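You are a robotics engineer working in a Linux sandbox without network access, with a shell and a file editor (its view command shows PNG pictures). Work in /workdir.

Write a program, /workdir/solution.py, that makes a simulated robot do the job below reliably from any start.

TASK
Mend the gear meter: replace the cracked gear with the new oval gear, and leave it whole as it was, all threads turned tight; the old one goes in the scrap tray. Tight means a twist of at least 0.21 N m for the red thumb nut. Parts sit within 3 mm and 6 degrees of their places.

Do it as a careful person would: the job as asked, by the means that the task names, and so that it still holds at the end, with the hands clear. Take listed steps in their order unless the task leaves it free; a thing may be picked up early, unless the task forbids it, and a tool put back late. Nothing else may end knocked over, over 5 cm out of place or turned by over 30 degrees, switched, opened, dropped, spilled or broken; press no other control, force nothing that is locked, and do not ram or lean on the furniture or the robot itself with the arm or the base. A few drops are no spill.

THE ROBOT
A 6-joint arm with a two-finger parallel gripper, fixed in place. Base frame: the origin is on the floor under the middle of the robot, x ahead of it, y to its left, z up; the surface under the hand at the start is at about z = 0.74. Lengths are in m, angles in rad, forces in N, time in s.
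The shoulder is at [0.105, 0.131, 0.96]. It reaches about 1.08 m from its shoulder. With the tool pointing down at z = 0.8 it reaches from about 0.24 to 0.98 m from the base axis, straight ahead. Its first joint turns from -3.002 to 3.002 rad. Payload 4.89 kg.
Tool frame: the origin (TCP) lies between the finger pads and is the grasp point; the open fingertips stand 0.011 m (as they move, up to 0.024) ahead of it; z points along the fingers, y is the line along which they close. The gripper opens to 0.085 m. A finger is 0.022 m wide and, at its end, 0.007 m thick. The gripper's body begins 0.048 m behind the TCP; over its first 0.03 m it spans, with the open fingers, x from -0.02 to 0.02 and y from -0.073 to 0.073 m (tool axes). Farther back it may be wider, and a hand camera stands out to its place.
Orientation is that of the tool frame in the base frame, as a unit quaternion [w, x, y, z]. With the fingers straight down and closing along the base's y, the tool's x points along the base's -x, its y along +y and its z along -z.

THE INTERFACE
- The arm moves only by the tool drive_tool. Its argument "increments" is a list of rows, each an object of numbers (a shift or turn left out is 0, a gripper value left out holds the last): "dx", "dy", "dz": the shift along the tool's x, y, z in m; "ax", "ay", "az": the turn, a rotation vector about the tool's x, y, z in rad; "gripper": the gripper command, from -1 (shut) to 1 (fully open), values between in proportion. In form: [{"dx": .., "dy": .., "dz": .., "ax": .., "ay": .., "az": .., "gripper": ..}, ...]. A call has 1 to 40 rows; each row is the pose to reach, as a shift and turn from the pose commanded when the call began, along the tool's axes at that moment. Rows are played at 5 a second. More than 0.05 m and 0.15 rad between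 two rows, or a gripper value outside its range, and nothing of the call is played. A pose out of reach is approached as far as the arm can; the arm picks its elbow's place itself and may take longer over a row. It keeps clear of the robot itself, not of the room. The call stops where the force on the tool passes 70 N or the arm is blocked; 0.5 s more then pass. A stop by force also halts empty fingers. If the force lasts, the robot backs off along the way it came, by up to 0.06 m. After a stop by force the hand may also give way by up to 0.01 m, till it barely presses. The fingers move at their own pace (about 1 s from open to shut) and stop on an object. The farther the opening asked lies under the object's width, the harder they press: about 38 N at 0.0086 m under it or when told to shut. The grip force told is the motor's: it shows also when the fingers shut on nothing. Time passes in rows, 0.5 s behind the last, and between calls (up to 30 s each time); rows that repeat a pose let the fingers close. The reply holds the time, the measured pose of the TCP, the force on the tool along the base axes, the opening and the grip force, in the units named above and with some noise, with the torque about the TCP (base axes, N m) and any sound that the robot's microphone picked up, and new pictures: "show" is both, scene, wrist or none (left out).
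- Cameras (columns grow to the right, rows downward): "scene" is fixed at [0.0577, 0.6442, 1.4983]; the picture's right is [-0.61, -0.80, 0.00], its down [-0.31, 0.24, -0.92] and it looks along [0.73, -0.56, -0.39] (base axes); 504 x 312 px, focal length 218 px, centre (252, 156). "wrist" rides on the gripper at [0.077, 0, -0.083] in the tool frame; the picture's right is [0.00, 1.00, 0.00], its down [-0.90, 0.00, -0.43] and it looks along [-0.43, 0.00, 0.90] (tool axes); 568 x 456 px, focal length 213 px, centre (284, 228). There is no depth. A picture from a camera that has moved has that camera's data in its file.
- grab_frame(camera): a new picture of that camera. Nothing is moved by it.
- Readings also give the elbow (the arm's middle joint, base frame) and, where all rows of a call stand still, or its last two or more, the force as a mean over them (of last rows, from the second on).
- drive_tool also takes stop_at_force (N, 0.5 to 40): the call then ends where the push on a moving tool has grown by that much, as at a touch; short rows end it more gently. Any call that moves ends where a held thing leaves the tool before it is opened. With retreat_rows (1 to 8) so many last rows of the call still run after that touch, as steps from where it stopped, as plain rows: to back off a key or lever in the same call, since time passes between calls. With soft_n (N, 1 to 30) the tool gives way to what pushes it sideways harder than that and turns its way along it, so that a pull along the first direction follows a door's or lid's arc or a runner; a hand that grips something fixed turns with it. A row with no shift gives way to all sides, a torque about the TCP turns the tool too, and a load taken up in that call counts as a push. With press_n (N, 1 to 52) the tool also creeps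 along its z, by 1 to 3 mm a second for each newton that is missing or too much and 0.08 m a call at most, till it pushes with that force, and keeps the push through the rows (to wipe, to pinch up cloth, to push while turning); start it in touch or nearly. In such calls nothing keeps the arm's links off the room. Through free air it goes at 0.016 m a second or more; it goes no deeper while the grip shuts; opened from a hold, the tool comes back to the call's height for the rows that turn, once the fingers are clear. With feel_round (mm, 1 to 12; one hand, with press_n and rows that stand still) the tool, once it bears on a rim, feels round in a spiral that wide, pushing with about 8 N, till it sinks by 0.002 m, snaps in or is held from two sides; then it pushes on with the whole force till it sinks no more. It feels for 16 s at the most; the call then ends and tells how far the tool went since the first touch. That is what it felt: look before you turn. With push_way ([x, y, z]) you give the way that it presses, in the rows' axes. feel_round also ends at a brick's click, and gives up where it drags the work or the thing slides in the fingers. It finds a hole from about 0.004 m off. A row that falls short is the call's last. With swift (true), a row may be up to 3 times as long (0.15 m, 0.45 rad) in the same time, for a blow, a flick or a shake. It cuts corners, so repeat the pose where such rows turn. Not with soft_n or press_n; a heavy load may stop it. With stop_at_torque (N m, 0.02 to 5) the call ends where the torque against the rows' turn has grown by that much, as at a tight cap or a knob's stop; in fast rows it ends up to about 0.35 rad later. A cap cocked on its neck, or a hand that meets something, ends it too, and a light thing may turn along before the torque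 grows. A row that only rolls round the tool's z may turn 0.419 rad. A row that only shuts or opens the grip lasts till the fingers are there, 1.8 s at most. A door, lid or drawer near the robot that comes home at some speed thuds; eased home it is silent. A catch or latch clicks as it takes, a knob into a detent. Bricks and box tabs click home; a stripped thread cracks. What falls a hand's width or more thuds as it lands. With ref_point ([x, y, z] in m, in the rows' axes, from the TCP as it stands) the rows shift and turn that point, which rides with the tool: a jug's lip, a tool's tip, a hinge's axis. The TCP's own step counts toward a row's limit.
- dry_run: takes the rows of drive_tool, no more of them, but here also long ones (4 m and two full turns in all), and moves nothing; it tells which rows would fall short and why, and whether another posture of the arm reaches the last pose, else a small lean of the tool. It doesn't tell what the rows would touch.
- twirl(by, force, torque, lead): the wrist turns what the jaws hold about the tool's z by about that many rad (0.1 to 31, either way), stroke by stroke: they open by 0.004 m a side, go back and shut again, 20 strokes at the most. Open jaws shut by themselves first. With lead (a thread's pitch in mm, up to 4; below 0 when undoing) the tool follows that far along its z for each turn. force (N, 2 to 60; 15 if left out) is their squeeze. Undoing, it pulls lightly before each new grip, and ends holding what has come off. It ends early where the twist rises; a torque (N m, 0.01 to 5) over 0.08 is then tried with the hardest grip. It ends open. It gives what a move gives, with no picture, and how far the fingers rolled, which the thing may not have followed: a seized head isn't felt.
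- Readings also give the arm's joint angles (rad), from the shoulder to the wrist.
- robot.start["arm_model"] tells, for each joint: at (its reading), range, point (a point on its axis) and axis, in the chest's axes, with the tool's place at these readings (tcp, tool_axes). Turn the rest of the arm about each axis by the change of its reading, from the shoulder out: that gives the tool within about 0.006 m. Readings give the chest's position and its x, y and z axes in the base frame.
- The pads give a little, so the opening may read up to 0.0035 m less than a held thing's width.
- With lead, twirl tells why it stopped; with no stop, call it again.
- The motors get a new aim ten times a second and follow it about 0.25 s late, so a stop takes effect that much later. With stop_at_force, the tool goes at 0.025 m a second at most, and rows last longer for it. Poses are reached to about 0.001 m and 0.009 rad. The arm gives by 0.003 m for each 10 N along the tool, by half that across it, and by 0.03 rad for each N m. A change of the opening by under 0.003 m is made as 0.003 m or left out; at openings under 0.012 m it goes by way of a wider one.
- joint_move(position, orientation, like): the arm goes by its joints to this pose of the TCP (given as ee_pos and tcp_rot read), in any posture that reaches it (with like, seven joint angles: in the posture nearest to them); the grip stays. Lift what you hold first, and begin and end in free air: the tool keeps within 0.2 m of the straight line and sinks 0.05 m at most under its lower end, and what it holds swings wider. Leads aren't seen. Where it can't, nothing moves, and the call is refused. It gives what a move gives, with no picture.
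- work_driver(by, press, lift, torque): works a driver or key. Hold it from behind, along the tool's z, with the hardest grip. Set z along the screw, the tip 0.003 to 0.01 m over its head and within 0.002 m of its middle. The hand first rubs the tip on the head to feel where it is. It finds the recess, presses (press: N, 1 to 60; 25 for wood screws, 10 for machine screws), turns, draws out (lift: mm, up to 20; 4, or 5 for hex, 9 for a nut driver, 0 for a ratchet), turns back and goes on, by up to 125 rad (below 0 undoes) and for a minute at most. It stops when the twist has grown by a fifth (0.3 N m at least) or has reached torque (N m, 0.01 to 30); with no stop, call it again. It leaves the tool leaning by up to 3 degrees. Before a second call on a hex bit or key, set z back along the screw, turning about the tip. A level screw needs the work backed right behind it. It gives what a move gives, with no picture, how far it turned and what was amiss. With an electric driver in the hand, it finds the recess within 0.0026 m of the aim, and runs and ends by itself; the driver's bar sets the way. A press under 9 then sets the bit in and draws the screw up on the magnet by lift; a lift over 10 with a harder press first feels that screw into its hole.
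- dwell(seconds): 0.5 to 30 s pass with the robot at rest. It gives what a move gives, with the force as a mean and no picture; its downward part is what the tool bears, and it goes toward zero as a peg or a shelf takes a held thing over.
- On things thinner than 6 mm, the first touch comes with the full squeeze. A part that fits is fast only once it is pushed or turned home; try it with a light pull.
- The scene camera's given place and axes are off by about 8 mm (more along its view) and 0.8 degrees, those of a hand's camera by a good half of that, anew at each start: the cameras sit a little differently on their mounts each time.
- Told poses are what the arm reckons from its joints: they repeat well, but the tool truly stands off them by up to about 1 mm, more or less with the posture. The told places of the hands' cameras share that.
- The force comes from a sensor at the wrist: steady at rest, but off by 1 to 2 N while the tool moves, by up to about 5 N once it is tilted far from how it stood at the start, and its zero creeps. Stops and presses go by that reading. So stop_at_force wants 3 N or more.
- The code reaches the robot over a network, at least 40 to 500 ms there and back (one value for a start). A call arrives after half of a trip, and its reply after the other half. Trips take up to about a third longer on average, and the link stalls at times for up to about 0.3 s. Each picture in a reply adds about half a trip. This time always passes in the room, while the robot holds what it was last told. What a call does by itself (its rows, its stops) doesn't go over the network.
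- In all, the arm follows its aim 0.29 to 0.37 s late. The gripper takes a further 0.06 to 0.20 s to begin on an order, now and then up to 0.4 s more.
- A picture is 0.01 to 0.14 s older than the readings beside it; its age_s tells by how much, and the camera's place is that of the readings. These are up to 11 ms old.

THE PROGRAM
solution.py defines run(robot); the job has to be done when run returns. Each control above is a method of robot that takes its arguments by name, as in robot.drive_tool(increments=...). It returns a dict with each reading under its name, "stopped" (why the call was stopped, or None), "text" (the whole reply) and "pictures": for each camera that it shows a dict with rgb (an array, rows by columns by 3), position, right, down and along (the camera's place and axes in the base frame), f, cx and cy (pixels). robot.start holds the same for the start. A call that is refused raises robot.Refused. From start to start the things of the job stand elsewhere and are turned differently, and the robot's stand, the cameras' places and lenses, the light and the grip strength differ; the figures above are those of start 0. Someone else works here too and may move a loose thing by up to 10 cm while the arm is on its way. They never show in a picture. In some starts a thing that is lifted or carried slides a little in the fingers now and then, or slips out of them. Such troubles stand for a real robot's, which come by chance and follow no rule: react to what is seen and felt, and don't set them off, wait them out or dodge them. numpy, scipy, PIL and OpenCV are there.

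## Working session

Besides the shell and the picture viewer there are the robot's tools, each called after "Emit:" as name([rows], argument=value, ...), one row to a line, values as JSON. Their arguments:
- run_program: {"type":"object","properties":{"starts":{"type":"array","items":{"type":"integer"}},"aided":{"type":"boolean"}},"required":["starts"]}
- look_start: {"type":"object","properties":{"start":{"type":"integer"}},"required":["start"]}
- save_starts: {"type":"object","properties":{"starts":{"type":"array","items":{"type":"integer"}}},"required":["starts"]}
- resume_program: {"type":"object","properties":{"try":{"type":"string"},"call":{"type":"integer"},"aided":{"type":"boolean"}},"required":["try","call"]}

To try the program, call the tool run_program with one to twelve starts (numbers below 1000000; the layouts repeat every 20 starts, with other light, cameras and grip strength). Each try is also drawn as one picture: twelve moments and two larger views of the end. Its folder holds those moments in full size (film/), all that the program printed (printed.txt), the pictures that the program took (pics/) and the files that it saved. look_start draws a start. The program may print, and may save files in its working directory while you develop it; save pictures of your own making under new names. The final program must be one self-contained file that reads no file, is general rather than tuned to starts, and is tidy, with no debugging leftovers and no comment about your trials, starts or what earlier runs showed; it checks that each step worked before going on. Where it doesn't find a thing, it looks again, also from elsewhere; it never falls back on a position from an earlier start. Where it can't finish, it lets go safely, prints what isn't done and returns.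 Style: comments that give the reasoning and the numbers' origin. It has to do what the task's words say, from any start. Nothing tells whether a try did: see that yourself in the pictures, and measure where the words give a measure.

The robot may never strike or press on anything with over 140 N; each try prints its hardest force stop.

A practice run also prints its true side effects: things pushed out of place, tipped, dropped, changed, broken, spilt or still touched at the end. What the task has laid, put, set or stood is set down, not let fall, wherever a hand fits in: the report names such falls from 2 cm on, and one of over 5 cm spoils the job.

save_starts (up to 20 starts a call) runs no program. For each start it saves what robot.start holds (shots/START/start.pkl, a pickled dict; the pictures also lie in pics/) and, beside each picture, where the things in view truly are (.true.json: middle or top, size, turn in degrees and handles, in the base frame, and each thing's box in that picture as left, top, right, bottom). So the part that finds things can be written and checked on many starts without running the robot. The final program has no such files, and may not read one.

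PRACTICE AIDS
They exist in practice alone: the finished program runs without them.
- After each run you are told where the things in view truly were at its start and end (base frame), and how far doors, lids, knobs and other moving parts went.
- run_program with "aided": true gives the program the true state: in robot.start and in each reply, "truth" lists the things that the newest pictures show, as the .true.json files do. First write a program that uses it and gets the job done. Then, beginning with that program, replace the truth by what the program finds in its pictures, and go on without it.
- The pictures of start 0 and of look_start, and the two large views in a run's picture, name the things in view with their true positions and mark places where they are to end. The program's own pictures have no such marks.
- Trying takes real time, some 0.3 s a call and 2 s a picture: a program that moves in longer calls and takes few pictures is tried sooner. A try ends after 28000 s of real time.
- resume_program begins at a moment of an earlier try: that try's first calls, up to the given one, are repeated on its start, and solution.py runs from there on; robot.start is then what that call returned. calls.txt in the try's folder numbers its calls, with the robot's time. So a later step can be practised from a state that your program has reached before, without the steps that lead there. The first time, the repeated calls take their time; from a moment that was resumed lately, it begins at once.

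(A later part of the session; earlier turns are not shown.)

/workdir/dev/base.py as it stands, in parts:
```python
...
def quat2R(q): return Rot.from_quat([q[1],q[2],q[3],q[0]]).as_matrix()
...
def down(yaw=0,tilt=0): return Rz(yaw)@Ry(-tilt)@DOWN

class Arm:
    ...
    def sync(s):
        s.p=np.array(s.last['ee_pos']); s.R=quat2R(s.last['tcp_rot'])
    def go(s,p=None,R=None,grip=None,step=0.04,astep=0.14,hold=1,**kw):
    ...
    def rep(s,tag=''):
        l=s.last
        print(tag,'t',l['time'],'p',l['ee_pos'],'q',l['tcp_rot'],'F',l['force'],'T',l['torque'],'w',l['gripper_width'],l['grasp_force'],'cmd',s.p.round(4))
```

Emit:
run_program(starts=[0], aided=true)

```text
start 0: the program ran to its end; ended at 32 s after 15 calls; force stops 0; side effects: none; picture: runs/002_start0/film.png
truly, at the start (base frame, m): oval gear middle [0.666, 0.47, 0.755], turned -74.0 degrees; sealing plate middle [0.67, 0.14, 0.786], turned -90.0 degrees; bearing cover middle [0.67, 0.14, 0.797], turned -90.0 degrees; counter head middle [0.67, 0.14, 0.814], turned -90.0 degrees; red thumb nut middle [0.67, 0.185, 0.818], turned -90.0 degrees; red thumb nut middle [0.67, 0.095, 0.818], turned -90.0 degrees; scrap tray top [0.72, -0.075, 0.744], turned -90.0 degrees; scrap tray middle [0.72, -0.075, 0.751], turned -90.0 degrees; red lead middle [0.601, -0.292, 0.743]; red plug middle [0.708, -0.26, 0.746], turned -90.0 degrees; spanner middle [0.41, 0.295, 0.744], turned -87.0 degrees; gear meter leaflet middle [0.916, 0.115, 0.873], turned -87.0 degrees; red plug middle [0.708, -0.324, 0.746], turned -90.0 degrees
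truly, at the end (base frame, m): oval gear middle [0.666, 0.47, 0.755], turned -74.0 degrees; green spares tray middle [0.72, 0.345, 0.745], turned -90.0 degrees; spanner middle [0.41, 0.295, 0.744], turned -87.0 degrees; gear meter leaflet middle [0.916, 0.115, 0.873], turned -87.0 degrees
'name': 'bearing cover', 'centre': [0.67, 0.14, 0.797], 'size': [0.11, 0.052, 0.014], 'yaw': -90.0, 'tilt': 0, 'foot_top_z': [0.79, 0.804]}, {'name': 'counter head', 'centre': [0.67, 0.14, 0.814], 'size': [0.11, 0.044, 0.02], 'yaw': -90.0, 'tilt': 0, 'foot_top_z': [0.804, 0.824]}, {'name': 'scrap tray', 'top': [0.72, -0.075, 0.744], 'size': [0.112, 0.082], 'yaw': -90.0}, {'name': 'gear meter leaflet', 'centre': [0.916, 0.115, 0.873], 'size': [0.42, 0.193, 0.265], 'yaw': -87.0, 'tilt': 0, 'foot_top_z': [0.74, 1.005]}, {'name': 'scrap tray', 'centre': [0.72, -0.075, 0.751], 'size': [0.12, 0.09, 0.022], 'yaw': -90.0, 'tilt': 0, 'foot_top_z': [0.74, 0.762]}, {'name': 'green spares tray', 'centre': [0.72, 0.345, 0.745], 'size': [0.11, 0.084, 0.011], 'yaw': -90.0, 'tilt': 0, 'foot_top_z': [0.74, 0.751]}]}
 t 8.4 p [0.7501, 0.2195, 0.94] q [0.39, 0.001, 0.921, -0.003] F [0.9, 0.3, 0.0] T [-0.04, 0.13, -0.05] w 0.0852 0.0 cmd [0.75 0.22 0.94]
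 t 10.1 p [0.7499, 0.1143, 0.9398] q [0.39, 0.0, 0.921, -0.002] F [0.5, 0.6, 0.8] T [-0.06, 0.17, -0.07] w 0.0852 0.1 cmd [0.75  0.115 0.94 ]
 t 11.7 p [0.7492, 0.0096, 0.9396] q [0.39, 0.0, 0.921, -0.002] F [0.3, 0.5, 0.2] T [-0.05, 0.1, -0.07] w 0.0852 0.1 cmd [0.75 0.01 0.94]
 t 14.1 p [0.7, 0.1396, 0.9193] q [-0.002, 0.003, 1.0, -0.001] F [-0.4, -0.3, 0.3] T [0.05, -0.06, 0.0] w 0.0852 0.0 cmd [0.7  0.14 0.92]
 t 15.5 p [0.7196, 0.1393, 0.8693] q [-0.002, 0.003, 1.0, -0.001] F [-0.4, 0.1, 0.4] T [-0.02, -0.06, 0.02] w 0.0852 0.1 cmd [0.72 0.14 0.87]
 t 17.0 p [0.6503, 0.1403, 0.8692] q [-0.002, 0.003, 1.0, -0.001] F [0.1, 0.4, 0.1] T [-0.07, 0.01, 0.01] w 0.0852 0.1 cmd [0.65 0.14 0.87]
 t 19.0 p [0.6299, 0.1396, 0.8702] q [0.343, 0.002, 0.939, -0.001] F [0.3, 0.5, 0.4] T [-0.05, 0.12, -0.07] w 0.0852 0.1 cmd [0.63 0.14 0.87]
 t 22.6 p [0.6701, 0.1398, 0.8694] q [0.001, 0.708, -0.706, -0.003] F [-0.5, 0.5, 0.1] T [-0.06, -0.06, 0.0] w 0.0852 0.0 cmd [0.67 0.14 0.87]
 t 24.5 p [0.67, 0.1399, 0.8695] q [0.173, -0.684, 0.687, 0.174] F [-1.7, 0.5, -0.4] T [-0.07, -0.18, -0.1] w 0.0852 0.1 cmd [0.67 0.14 0.87]
 t 27.9 p [0.6703, 0.4697, 0.8698] q [-0.001, -0.001, 1.0, 0.0] F [-0.4, 0.1, 0.3] T [-0.01, -0.07, 0.02] w 0.0852 0.1 cmd [0.67 0.47 0.87]
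 t 29.5 p [0.6805, 0.4697, 0.7895] q [-0.001, -0.002, 1.0, 0.0] F [-0.1, 0.4, -0.4] T [-0.07, -0.01, 0.01] w 0.0852 0.0 cmd [0.68 0.47 0.79]
 t 31.5 p [0.6606, 0.4696, 0.7946] q [0.296, 0.001, 0.955, 0.0] F [0.2, 0.7, -0.1] T [-0.08, 0.06, -0.05] w 0.0852 0.0 cmd [0.66  0.47  0.795]
```

```bash
cd /workdir; ls -R runs/002_start0 | head -70; head -c 1500 runs/002_start0/printed.txt; cat runs/002_start0/calls.txt
cat > dev/mont.py <<'EOF'
import sys
from PIL import Image, ImageDraw
def mont(files,out,cols=3,scale=1.0,crop=None):
    ims=[]
    for f in files:
        im=Image.open(f).convert('RGB')
        if crop: im=im.crop(crop)
        im=im.resize((int(im.width*scale),int(im.height*scale)),Image.LANCZOS)
        ImageDraw.Draw(im).text((3,3),'/'.join(f.split('/')[-3::2]),fill=(255,255,0))
        ims.append(im)
    w=max(i.width for i in ims);h=max(i.height for i in ims)
    cols=min(cols,len(ims))
    W=Image.new('RGB',(w*cols,h*((len(ims)+cols-1)//cols)))
    for i,im in enumerate(ims): W.paste(im,(w*(i%cols),h*(i//cols)))
    W.save(out)
if __name__=='__main__':
    import argparse
    p=argparse.ArgumentParser();p.add_argument('files',nargs='+');p.add_argument('-o',default='/tmp/m.png');p.add_argument('-c',type=int,default=3);p.add_argument('-s',type=float,default=1);p.add_argument('-k')
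    a=p.parse_args(); mont(a.files,a.o,a.c,a.s,tuple(map(int,a.k.split(','))) if a.k else None)
EOF
python3 dev/mont.py $(ls runs/002_start0/pics/*wrist.png | head -7 | tail -6) -o /tmp/a.png;  python3 dev/mont.py $(ls runs/002_start0/pics/*wrist.png | tail -8) -o /tmp/b.png
```

```text
runs/002_start0:
calls.txt
film
film.png
pics
printed.txt
solution.py

runs/002_start0/film:
00_0s.png
01_6s.png
02_6s.png
03_12s.png
04_12s.png
05_17s.png
06_17s.png
07_23s.png
08_23s.png
09_28s.png
10_28s.png
11_32s.png

runs/002_start0/pics:
000_scene.json
000_scene.png
000_wrist.json
000_wrist.png
001_wrist.json
001_wrist.png
002_wrist.json
002_wrist.png
003_wrist.json
003_wrist.png
005_wrist.json
005_wrist.png
006_wrist.json
006_wrist.png
007_wrist.json
007_wrist.png
009_wrist.json
009_wrist.png
010_wrist.json
010_wrist.png
011_wrist.json
011_wrist.png
013_wrist.json
013_wrist.png
014_wrist.json
014_wrist.png
016_wrist.json
016_wrist.png
019_wrist.json
019_wrist.png
020_wrist.json
020_wrist.png
/workdir/runs/002_start0 ['.link', 'solution.py', 'printed.txt', 'pics'] 3.13.15 (main, Aug  5 2026, 12:25:43) [GCC 15.3.0] True
['Refused', '__class__', '__delattr__', '__dict__', '__dir__', '__doc__', '__eq__', '__firstlineno__', '__format__', '__ge__', '__getattr__', '__getattribute__', '__getstate__', '__gt__', '__hash__', '__init__', '__init_subclass__', '__le__', '__lt__', '__module__', '__ne__', '__new__', '__reduce__', '__reduce_ex__', '__repr__', '__setattr__', '__sizeof__', '__static_attributes__', '__str__', '__subclasshook__', '__weakref__', '_answer', '_n', 'start']
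[{'name': 'oval gear', 'centre': [0.666, 0.47, 0.755], 'size': [0.036, 0.022, 0.031], 'yaw': -74.0, 'tilt': 0, 'foot_top_z': [0.74, 0.771]}, {'name': 'sealing plate', 'centre': [0.67, 0.14, 0.786], 'size': [0.114, 0.056, 0.008], 'yaw': -90.0, 'tilt': 0, 'foot_top_z': [0.782, 0.79]}, {'name': 'bearing cover', 'centre': [0.67, 0.14, 0.797], 'size': [0.11, 0.052, 0.014], 'yaw': -90.0, 'tilt': 0, 'foot_top_z': [0.79, 0.804]}, {'name': 'counter head', 'centre': [0.67, 0.14, 0.814], 'size': [0.11, 0.044, 0.02], 'yaw': -90.0, 'tilt': 0, 'foot_top_z': [0.804, 0.824]}, {'name': 'red thumb nut', 'centre': [0.67, 0.185, 0.818], 'size': [0.028, 0.028, 0.015], 'yaw': -90.0, 'tilt': 0, 'foot_top_z': [0.81, 0.825]}, {'name': 'red thumb nut', 'centre': [0.67, 0.095, 0.818], 'size': [0.028, 0.028, 0.015], 'yaw': -90.0, 'tilt': 0, 'foot_top_z': [0.81, 0.825]}, {'name': 'scrap tray', 'top': [0.72, -0.075, 0.744], 'size'1 2.9 s drive_tool
2 4.5 s drive_tool
3 6.2 s drive_tool
4 8.4 s drive_tool
5 10.1 s drive_tool
6 11.7 s drive_tool
7 14.1 s drive_tool
8 15.5 s drive_tool
9 17.0 s drive_tool
10 19.0 s drive_tool
11 22.6 s drive_tool
12 24.5 s drive_tool
13 27.9 s drive_tool
14 29.5 s drive_tool
15 31.5 s drive_tool
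```

View /tmp/a.png

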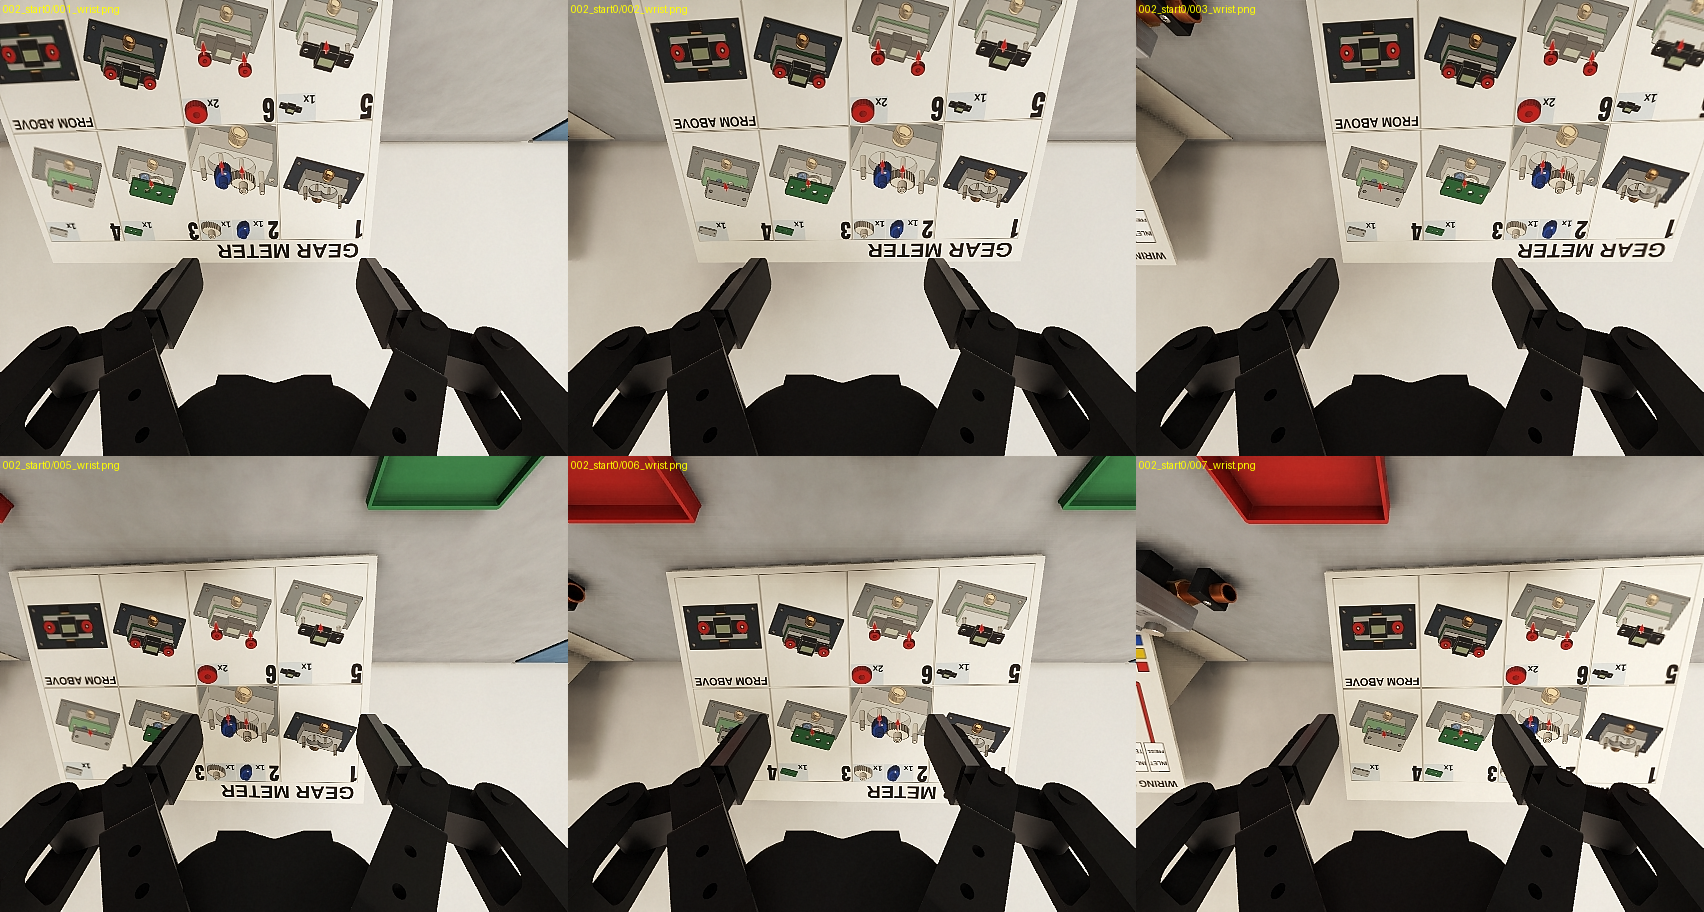

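View /tmp/b.png

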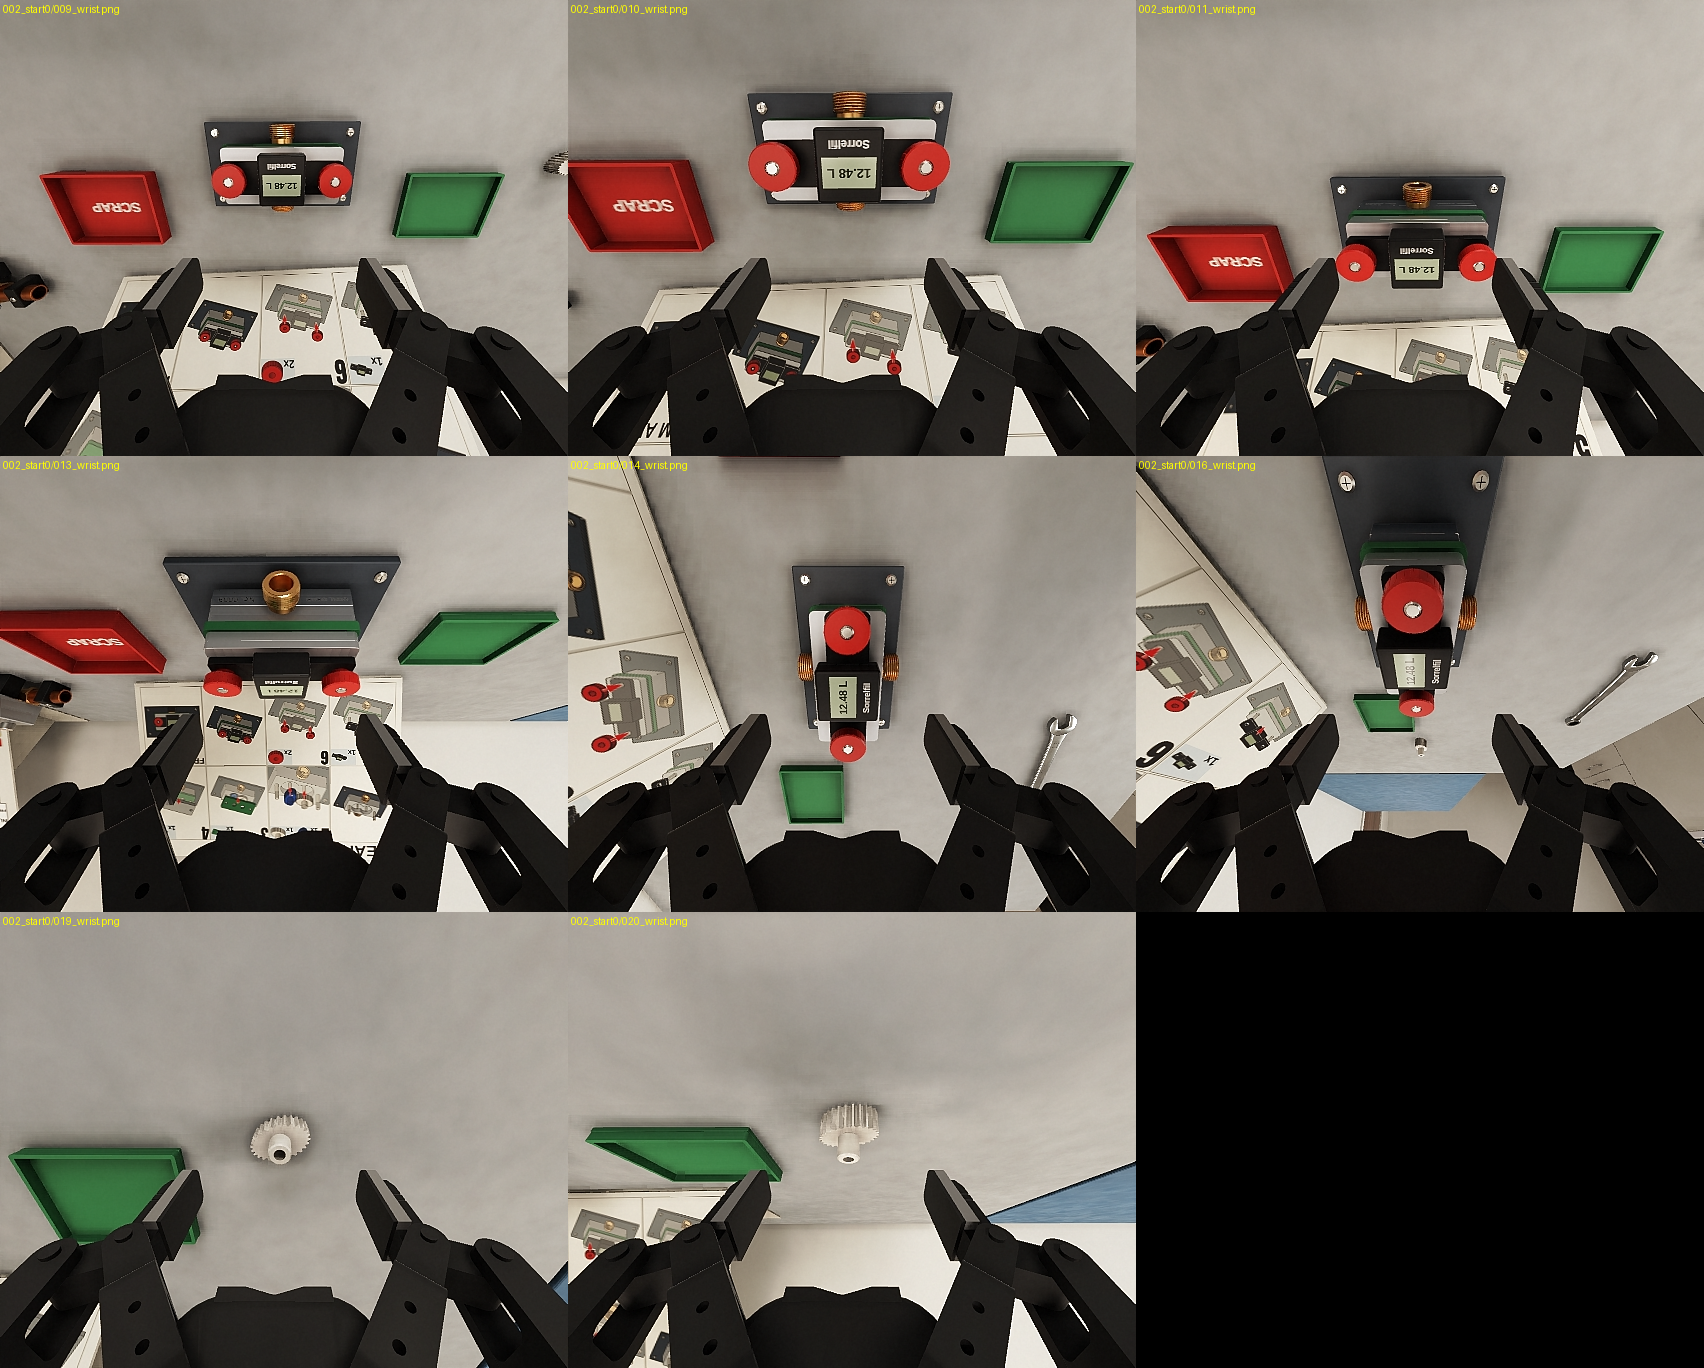

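```bash
cd /workdir; python3 -c "
from PIL import Image
a=Image.open('runs/002_start0/pics/002_wrist.png').crop((70,0,510,270)).rotate(180).resize((1760,1080),Image.LANCZOS);a.save('/tmp/a.png')
W=Image.new('RGB',(1800,1200))
W.paste(Image.open('runs/002_start0/pics/010_wrist.png').crop((170,70,395,220)).resize((900,600),Image.LANCZOS),(0,0))
W.paste(Image.open('runs/002_start0/pics/013_wrist.png').crop((170,95,395,245)).resize((900,600),Image.LANCZOS),(900,0))
W.paste(Image.open('runs/002_start0/pics/019_wrist.png').crop((230,190,335,260)).resize((900,600),Image.LANCZOS),(0,600))
W.paste(Image.open('runs/002_start0/pics/020_wrist.png').crop((230,185,335,255)).resize((900,600),Image.LANCZOS),(900,600))
W.save('/tmp/b.png')
"
```

```text
(no output)
```

View /tmp/a.png

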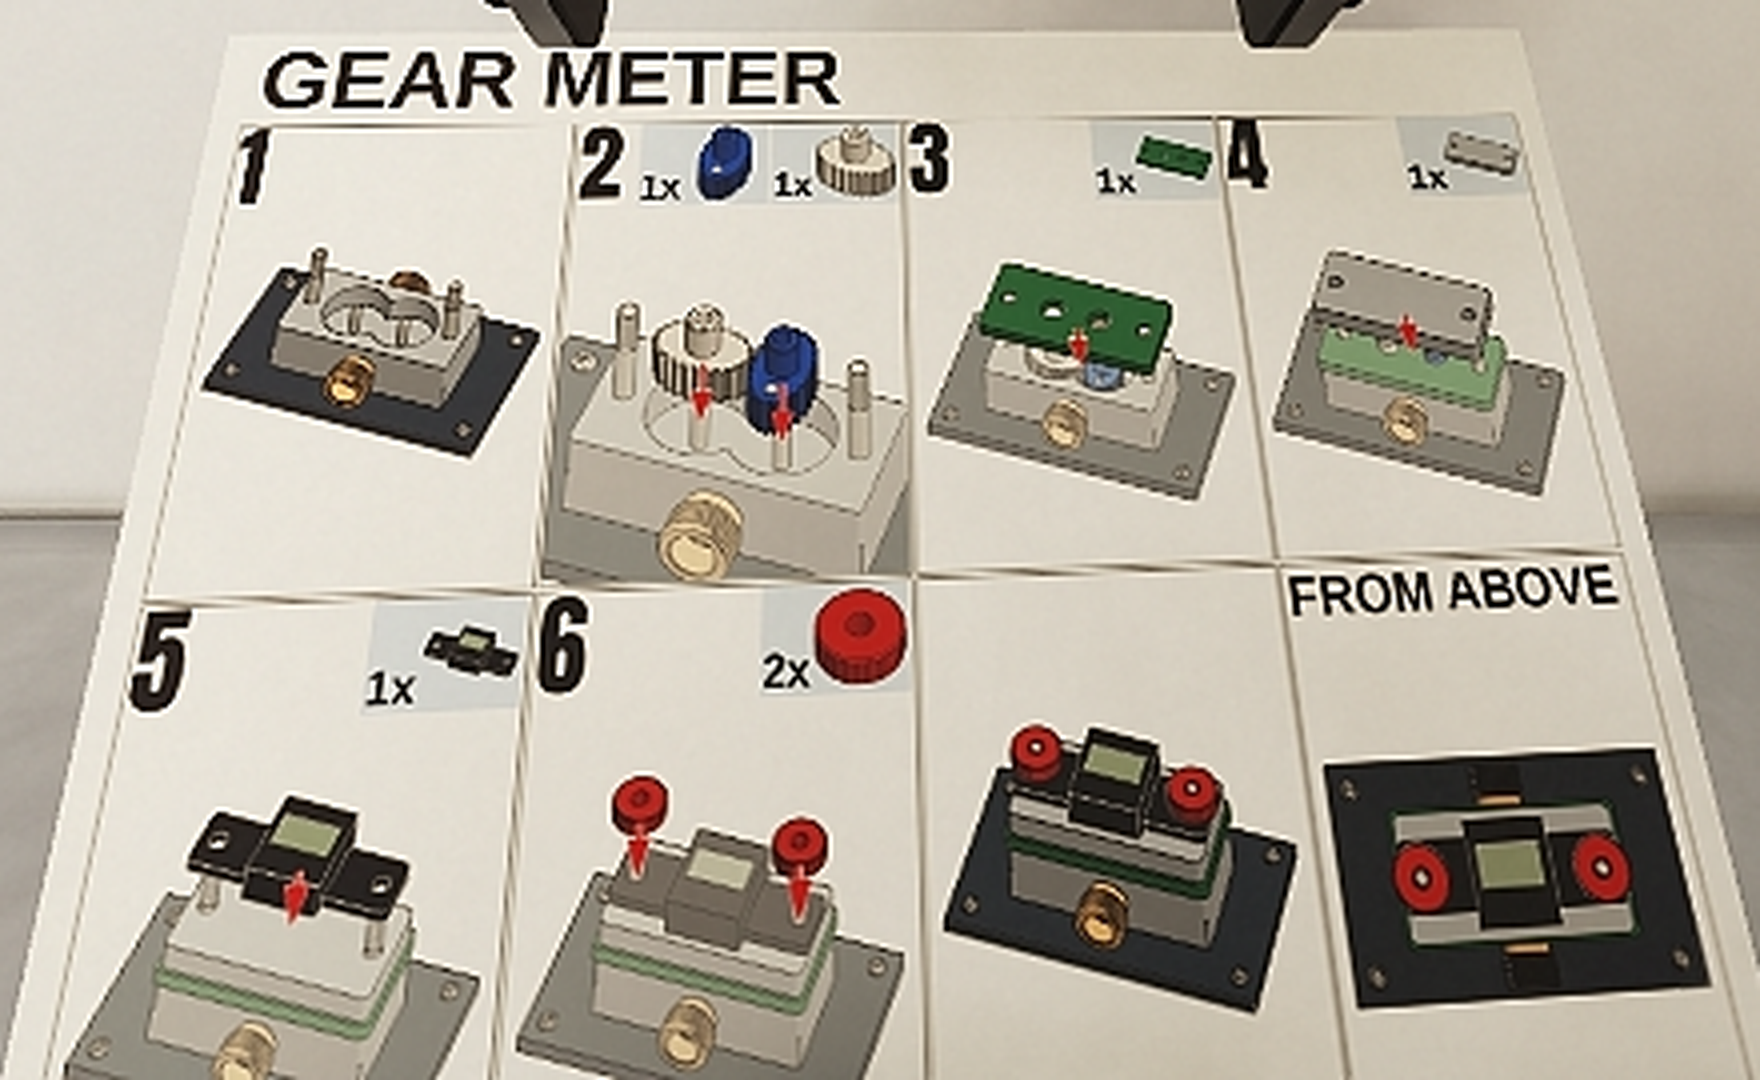

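View /tmp/b.png

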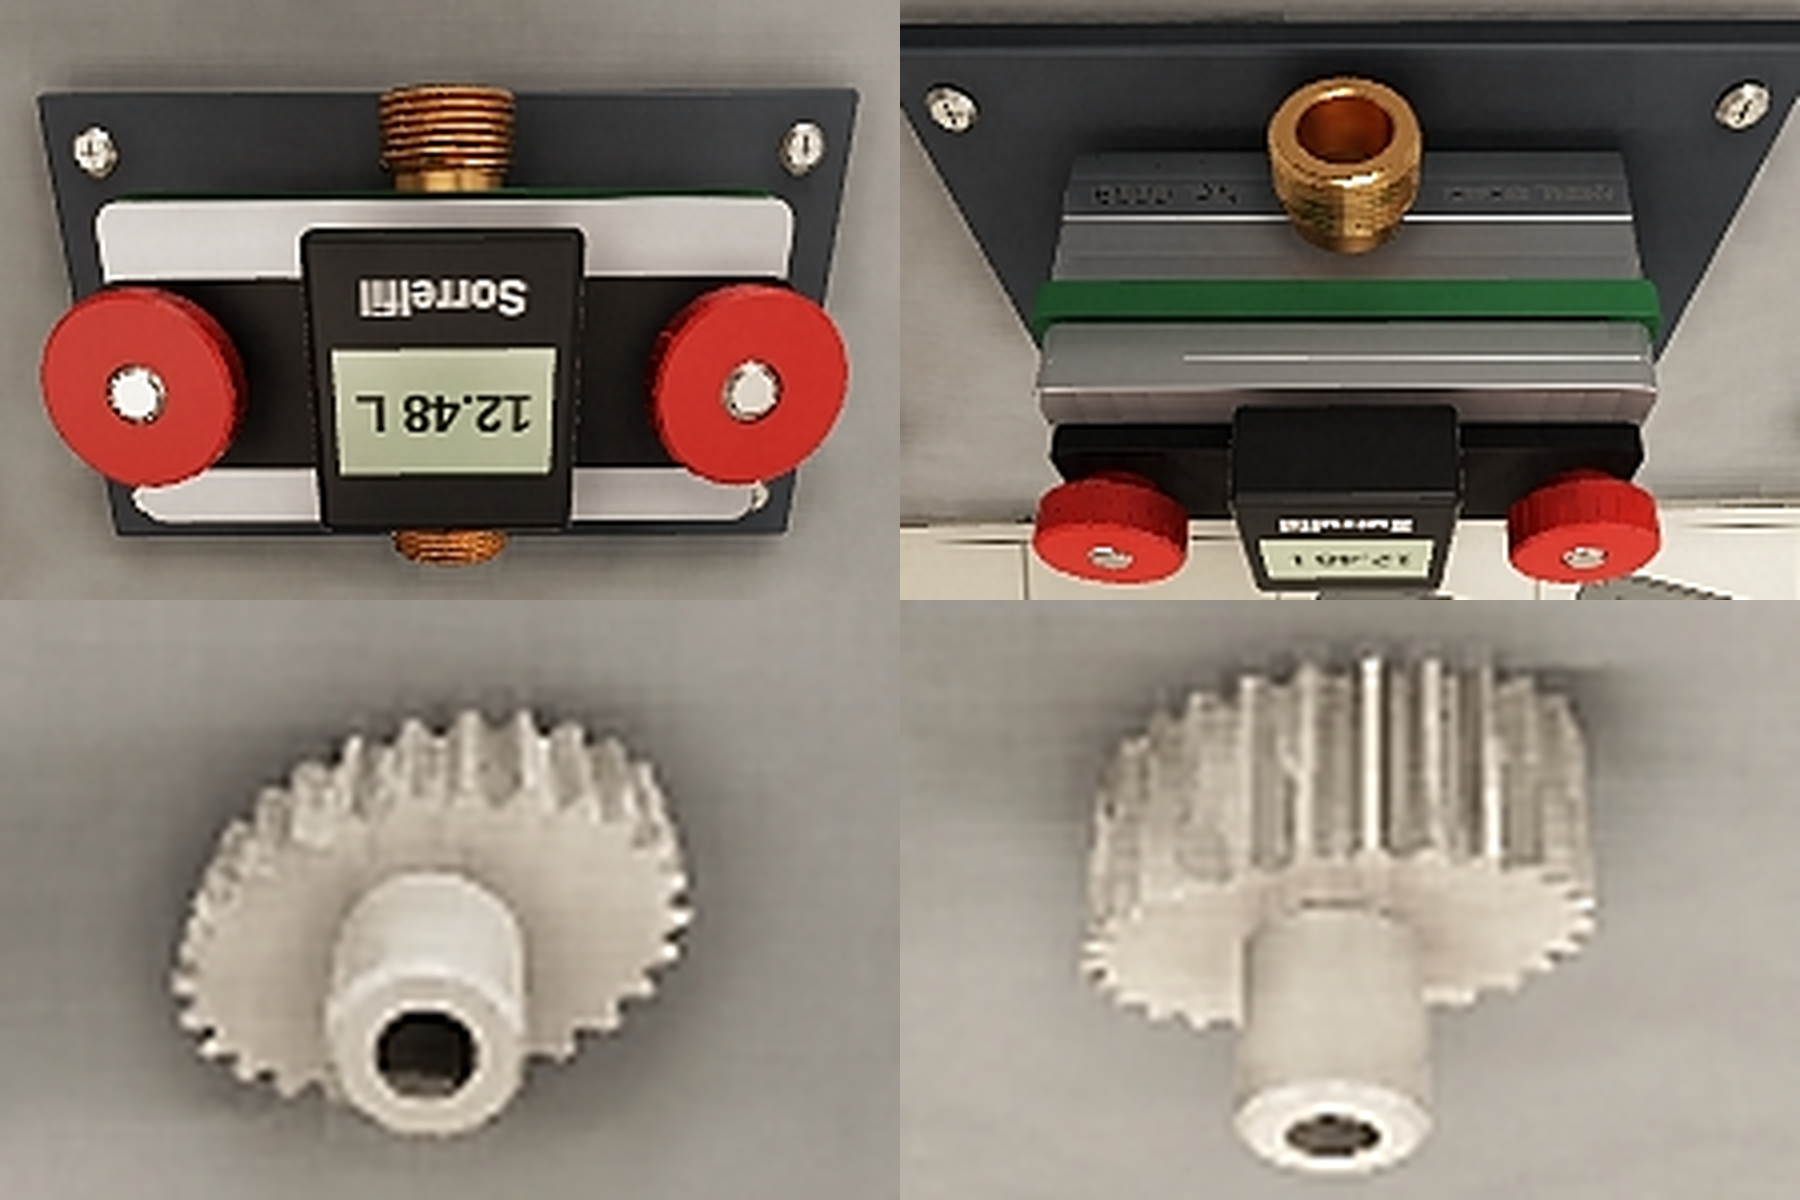

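```bash
cd /workdir; cat >> dev/base.py <<'EOF'
    def fine(s,p,R=None,n=2,**kw):
        p=np.array(p,float); R=s.R if R is None else R
        s.go(p,R,**kw)
        kw.pop('grip',None)
        for i in range(n):
            e=p-np.array(s.last['ee_pos']); a=Rot.from_matrix(R@quat2R(s.last['tcp_rot']).T)
            s.rep('   fine')
            if np.linalg.norm(e)<0.00025 and a.magnitude()<0.004: break
            s.go(s.p+e,a.as_matrix()@s.R,**kw)
    def txt(s,tag=''):
        t=s.last['text'].split('\n')
        print(tag,' | '.join(l for l in t if not l.startswith(('truth','chest','elbow'))))
    def tru(s,*names):
        for t in s.last.get('truth',[]):
            if not names or any(n in t['name'] for n in names): print('    ',{k:v for k,v in t.items() if k!='box'})
EOF
cat dev/base.py > solution.py; cat >> solution.py <<'EOF'
def run(robot):
    A=Arm(robot)
    for w in (0.085,0.056,0.044,0.028,0.012,0.0):
        A.go([0.55,0.14,0.772],down(),grip=w,hold=6); A.rep('above')
        A.go([0.55,0.14,0.74],step=0.001,stop_at_force=4); A.txt('touch')
        A.last=robot.dwell(seconds=0.6); A.rep('dwell')
    A.go([0.55,0.14,0.88],grip=0.04)
    A.go([0.67,0.185,0.87])
    A.fine([0.67,0.185,0.84],down(),show='wrist'); A.txt()
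    for i in range(4):
        A.last=robot.twirl(by=-6.28,force=30,lead=-1.25); A.txt('twirl'); A.sync()
        A.last=robot.grab_frame(camera='wrist'); A.tru('nut')
EOF
```

```text
(no output)
```

Emit:
run_program(starts=[0], aided=true)

```text
start 0: the program ran to its end; ended at 79 s after 31 calls; force stops 0; side effects: none; picture: runs/003_start0/film.png
truly, at the start (base frame, m): oval gear middle [0.666, 0.47, 0.755], turned -74.0 degrees; sealing plate middle [0.67, 0.14, 0.786], turned -90.0 degrees; bearing cover middle [0.67, 0.14, 0.797], turned -90.0 degrees; counter head middle [0.67, 0.14, 0.814], turned -90.0 degrees; red thumb nut middle [0.67, 0.185, 0.818], turned -90.0 degrees; red thumb nut middle [0.67, 0.095, 0.818], turned -90.0 degrees; scrap tray top [0.72, -0.075, 0.744], turned -90.0 degrees; scrap tray middle [0.72, -0.075, 0.751], turned -90.0 degrees; red lead middle [0.601, -0.292, 0.743]; red plug middle [0.708, -0.26, 0.746], turned -90.0 degrees; spanner middle [0.41, 0.295, 0.744], turned -87.0 degrees; gear meter leaflet middle [0.916, 0.115, 0.873], turned -87.0 degrees; red plug middle [0.708, -0.324, 0.746], turned -90.0 degrees
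truly, at the end (base frame, m): oval gear middle [0.666, 0.47, 0.755], turned -74.0 degrees; sealing plate middle [0.67, 0.14, 0.786], turned -90.0 degrees; bearing cover middle [0.67, 0.14, 0.797], turned -90.0 degrees; counter head middle [0.67, 0.14, 0.814], turned -90.0 degrees; red thumb nut middle [0.67, 0.185, 0.818], turned -4.0 degrees; red thumb nut middle [0.67, 0.095, 0.818], turned -90.0 degrees; scrap tray top [0.72, -0.075, 0.744], turned -90.0 degrees; green spares tray middle [0.72, 0.345, 0.745], turned -90.0 degrees; gear meter leaflet middle [0.916, 0.115, 0.873], turned -87.0 degrees; scrap tray middle [0.72, -0.075, 0.751], turned -90.0 degrees; spanner middle [0.41, 0.295, 0.744], turned -87.0 degrees
 0.26] | torque: [-0.02, -0.06, 0.01] | gripper_width: 0.0 | grasp_force: 21.1 | joint angles: [0.073, 0.518, 0.0, 1.7, 2.217, 1.548, -1.47] | fingers rolled: -1.431 | strokes: 2 | stopped: the grip shut on nothing
     {'name': 'red thumb nut', 'centre': [0.67, 0.185, 0.818], 'size': [0.028, 0.028, 0.015], 'yaw': -4.0, 'tilt': 0, 'foot_top_z': [0.811, 0.826]}
     {'name': 'red thumb nut', 'centre': [0.67, 0.095, 0.818], 'size': [0.028, 0.028, 0.015], 'yaw': -90.0, 'tilt': 0, 'foot_top_z': [0.81, 0.825]}
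twirl time: 74.1 | ee_pos: [0.6709, 0.1842, 0.8501] | tcp_rot: [0.006, -0.696, 0.718, 0.01] | force: [-0.7, -0.1, -0.4] | mean force: [-0.54, 0.16, -0.1] | torque: [0.02, -0.1, 0.01] | gripper_width: 0.0 | grasp_force: 21.7 | joint angles: [0.073, 0.518, 0.0, 1.7, 2.217, 1.548, -1.47] | fingers rolled: 0.0 | strokes: 0 | stopped: the jaws are shut, and hold nothing
     {'name': 'red thumb nut', 'centre': [0.67, 0.185, 0.818], 'size': [0.028, 0.028, 0.015], 'yaw': -4.0, 'tilt': 0, 'foot_top_z': [0.811, 0.826]}
     {'name': 'red thumb nut', 'centre': [0.67, 0.095, 0.818], 'size': [0.028, 0.028, 0.015], 'yaw': -90.0, 'tilt': 0, 'foot_top_z': [0.81, 0.825]}
twirl time: 76.6 | ee_pos: [0.6709, 0.1842, 0.8501] | tcp_rot: [0.006, -0.696, 0.718, 0.01] | force: [-0.5, 0.2, 0.0] | mean force: [-0.57, 0.21, -0.07] | torque: [-0.02, -0.06, 0.0] | gripper_width: 0.0 | grasp_force: 21.8 | joint angles: [0.073, 0.518, 0.0, 1.7, 2.217, 1.548, -1.47] | fingers rolled: 0.0 | strokes: 0 | stopped: the jaws are shut, and hold nothing
     {'name': 'red thumb nut', 'centre': [0.67, 0.185, 0.818], 'size': [0.028, 0.028, 0.015], 'yaw': -4.0, 'tilt': 0, 'foot_top_z': [0.811, 0.826]}
     {'name': 'red thumb nut', 'centre': [0.67, 0.095, 0.818], 'size': [0.028, 0.028, 0.015], 'yaw': -90.0, 'tilt': 0, 'foot_top_z': [0.81, 0.825]}
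twirl time: 79.0 | ee_pos: [0.6709, 0.1842, 0.85] | tcp_rot: [0.006, -0.696, 0.718, 0.01] | force: [-0.7, 0.1, 0.2] | mean force: [-0.58, 0.2, -0.05] | torque: [-0.01, -0.1, 0.02] | gripper_width: 0.0 | grasp_force: 21.0 | joint angles: [0.073, 0.518, 0.0, 1.7, 2.217, 1.548, -1.47] | fingers rolled: 0.0 | strokes: 0 | stopped: the jaws are shut, and hold nothing
     {'name': 'red thumb nut', 'centre': [0.67, 0.185, 0.818], 'size': [0.028, 0.028, 0.015], 'yaw': -4.0, 'tilt': 0, 'foot_top_z': [0.811, 0.826]}
     {'name': 'red thumb nut', 'centre': [0.67, 0.095, 0.818], 'size': [0.028, 0.028, 0.015], 'yaw': -90.0, 'tilt': 0, 'foot_top_z': [0.81, 0.825]}
```

```bash
cd /workdir; cut -c1-480 runs/003_start0/printed.txt | head -30; python3 dev/mont.py $(ls runs/003_start0/pics/*wrist.png | tail -5|head -2) runs/003_start0/film/1[01]* -c 2 -s 1.4 -o /tmp/a.png
```

```text
above t 3.5 p [0.5497, 0.1398, 0.772] q [0.001, -0.001, 1.0, 0.0] F [-0.2, -0.8, -0.2] T [0.12, -0.04, 0.02] w 0.0852 0.1 cmd [0.55  0.14  0.772]
stopped stopped in row 23: the force on the tool changed by as much as was asked; the commanded pose now lies on the row's line, as far along as the tool got
touch time: 8.7 | ee_pos: [0.5501, 0.1396, 0.751] | tcp_rot: [0.001, -0.001, 1.0, 0.0] | force: [-0.2, 0.2, 0.8] | torque: [0.0, 0.0, 0.03] | gripper_width: 0.0852 | grasp_force: 0.4 | joint angles: [0.012, 0.49, 0.0, 2.142, 2.632, 1.571, 0.01] | joints allow a turn about the tool's z of: [2.967, -2.967] | stopped in row 23: the force on the tool changed by as much as was asked; the commanded pose now lies on the row's line, as far along as the tool got
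dwell t 9.9 p [0.5501, 0.1396, 0.751] q [0.001, -0.001, 1.0, 0.0] F [-0.2, 0.5, 0.7] T [-0.05, 0.02, 0.03] w 0.0852 0.1 cmd [0.5501 0.1396 0.751 ]
above t 12.1 p [0.5493, 0.1405, 0.7719] q [0.0, -0.001, 1.0, 0.0] F [0.1, 0.6, -0.7] T [-0.09, 0.0, 0.0] w 0.0559 0.0 cmd [0.55  0.14  0.772]
stopped stopped in row 15: the force on the tool changed by as much as was asked; the commanded pose now lies on the row's line, as far along as the tool got
touch time: 15.7 | ee_pos: [0.5497, 0.1405, 0.7598] | tcp_rot: [0.0, -0.001, 1.0, 0.0] | force: [-0.2, 0.2, 0.8] | torque: [-0.01, -0.01, 0.0] | gripper_width: 0.0559 | grasp_force: 0.1 | joint angles: [0.012, 0.468, 0.0, 2.14, 2.608, 1.571, 0.012] | joints allow a turn about the tool's z of: [2.967, -2.967] | stopped in row 15: the force on the tool changed by as much as was asked; the commanded pose now lies on the row's line, as far along as the tool got
dwell t 16.9 p [0.5498, 0.1405, 0.7598] q [0.0, -0.001, 1.0, 0.0] F [-0.4, 0.4, 0.5] T [-0.06, -0.08, 0.01] w 0.0559 0.0 cmd [0.5497 0.1405 0.7598]
above t 19.1 p [0.5502, 0.1399, 0.7719] q [0.0, 0.004, 1.0, 0.0] F [-0.3, -0.2, -0.1] T [0.03, -0.04, -0.01] w 0.044 0.0 cmd [0.55  0.14  0.772]
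stopped stopped in row 12: the force on the tool changed by as much as was asked; the commanded pose now lies on the row's line, as far along as the tool got
touch time: 22.2 | ee_pos: [0.5505, 0.1398, 0.7624] | tcp_rot: [0.0, 0.004, 1.0, 0.0] | force: [-0.8, 0.5, 0.9] | torque: [-0.05, -0.06, 0.0] | gripper_width: 0.044 | grasp_force: 0.1 | joint angles: [0.012, 0.464, 0.0, 2.136, 2.601, 1.571, 0.019] | joints allow a turn about the tool's z of: [2.967, -2.967] | stopped in row 12: the force on the tool changed by as much as was asked; the commanded pose now lies on the row's line, as far along as the tool got
dwell t 23.4 p [0.5505, 0.1398, 0.7624] q [0.0, 0.004, 1.0, 0.0] F [-0.9, 0.5, 0.5] T [-0.06, -0.07, 0.01] w 0.044 0.1 cmd [0.5505 0.1398 0.7624]
above t 25.6 p [0.5494, 0.1403, 0.7713] q [0.0, 0.0, 1.0, 0.0] F [-0.8, 0.5, -0.9] T [-0.06, -0.09, -0.01] w 0.0284 0.0 cmd [0.55  0.14  0.772]
stopped stopped in row 11: the force on the tool changed by as much as was asked; the commanded pose now lies on the row's line, as far along as the tool got
touch time: 28.4 | ee_pos: [0.5496, 0.1402, 0.7639] | tcp_rot: [0.0, 0.0, 1.0, 0.0] | force: [-0.4, -0.3, 0.2] | torque: [0.04, -0.05, 0.01] | gripper_width: 0.0284 | grasp_force: 0.1 | joint angles: [0.012, 0.459, 0.0, 2.138, 2.597, 1.571, 0.012] | joints allow a turn about the tool's z of: [2.967, -2.967] | stopped in row 11: the force on the tool changed by as much as was asked; the commanded pose now lies on the row's line, as far along as the tool got
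dwell t 29.6 p [0.5496, 0.1402, 0.7639] q [0.0, 0.0, 1.0, 0.0] F [-0.4, -0.4, 0.2] T [0.06, -0.05, 0.01] w 0.0284 0.1 cmd [0.5496 0.1402 0.7639]
above t 31.8 p [0.5502, 0.1396, 0.7719] q [0.0, 0.0, 1.0, 0.0] F [-0.8, 0.3, -0.5] T [-0.03, -0.12, 0.01] w 0.0124 0.1 cmd [0.55  0.14  0.772]
stopped stopped in row 11: the force on the tool changed by as much as was asked; the commanded pose now lies on the row's line, as far along as the tool got
touch time: 34.7 | ee_pos: [0.5498, 0.1404, 0.7646] | tcp_rot: [0.0, 0.0, 1.0, 0.0] | force: [-0.3, -0.5, -0.2] | torque: [0.08, -0.05, 0.01] | gripper_width: 0.0124 | grasp_force: 0.1 | joint angles: [0.012, 0.457, 0.0, 2.138, 2.595, 1.571, 0.012] | joints allow a turn about the tool's z of: [2.967, -2.967] | stopped in row 11: the force on the tool changed by as much as was asked; the commanded pose now lies on the row's line, as far along as the tool got
dwell t 35.9 p [0.5498, 0.1404, 0.7646] q [0.0, 0.0, 1.0, 0.0] F [-0.5, -0.2, -0.1] T [0.04, -0.08, 0.01] w 0.0124 0.0 cmd [0.5498 0.1404 0.7646]
above t 38.1 p [0.5508, 0.1394, 0.772] q [0.0, 0.0, 1.0, 0.0] F [-0.2, 0.0, -0.8] T [0.01, -0.03, 0.0] w 0.0 27.5 cmd [0.55  0.14  0.772]
stopped stopped in row 10: the force on the tool changed by as much as was asked; the commanded pose now lies on the row's line, as far along as the tool got
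touch time: 40.8 | ee_pos: [0.5498, 0.1394, 0.7641] | tcp_rot: [0.0, 0.0, 1.0, 0.0] | force: [0.0, 0.3, 0.2] | torque: [-0.02, 0.01, 0.02] | gripper_width: 0.0 | grasp_force: 28.2 | joint angles: [0.01, 0.457, 0.0, 2.138, 2.597, 1.571, 0.01] | joints allow a turn about the tool's z of: [2.967, -2.967] | stopped in row 10: the force on the tool changed by as much as was asked; the commanded pose now lies on the row's line, as far along as the tool got
dwell t 42.0 p [0.5499, 0.1394, 0.7641] q [0.0, 0.0, 1.0, 0.0] F [0.0, 0.3, 0.6] T [-0.03, 0.01, 0.01] w 0.0 27.6 cmd [0.5498 0.1394 0.7641]
   fine t 46.5 p [0.6708, 0.1845, 0.8465] q [0.002, 0.0, 1.0, -0.006] F [-2.9, -1.1, 15.9] T [-0.56, 0.14, -0.01] w 0.0408 3.2 cmd [0.67  0.185 0.84 ]
   fine t 47.7 p [0.6708, 0.1835, 0.8457] q [0.0, 0.0, 1.0, -0.005] F [-5.6, -6.2, 28.6] T [-0.89, 0.06, 0.02] w 0.0423 7.8 cmd [0.6692 0.1855 0.8335]
 time: 49.6 | ee_pos: [0.6707, 0.1818, 0.8444] | tcp_rot: [0.004, 0.001, 1.0, -0.008] | force: [-3.0, -13.0, 36.6] | torque: [-1.09, 0.37, -0.01] | gripper_width: 0.0444 | grasp_force: 12.8 | joint angles: [0.084, 0.531, 0.0, 1.703, 2.238, 1.587, 0.086] | joints allow a turn about the tool's z of: [2.967, -3.142]
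twirl time: 71.6 | ee_pos: [0.6709, 0.1842, 0.85] | tcp_rot: [0.006, -0.696, 0.718, 0.01] | force: [-0.5, 0.1, 0.1] | mean force: [-0.48, 0.1, 0.26] | torque: [-0.02, -0.06, 0.01] | gripper_width: 0.0 | grasp_force: 21.1 | joint angles: [0.073, 0.518, 0.0, 1.7, 2.217, 1.548, -1.47] | fingers rolled: -1.431 | strokes: 2 | stopped: the grip shut on nothing
     {'name': 'red thumb nut', 'centre': [0.67, 0.185, 0.818], 'size': [0.028, 0.028, 0.015], 'yaw': -4.0, 'tilt': 0, 'foot_top_z': [0.811, 0.826]}
     {'name': 'red thumb nut', 'centre': [0.67, 0.095, 0.818], 'size': [0.028, 0.028, 0.015], 'yaw': -90.0, 'tilt': 0, 'foot_top_z': [0.81, 0.825]}
```

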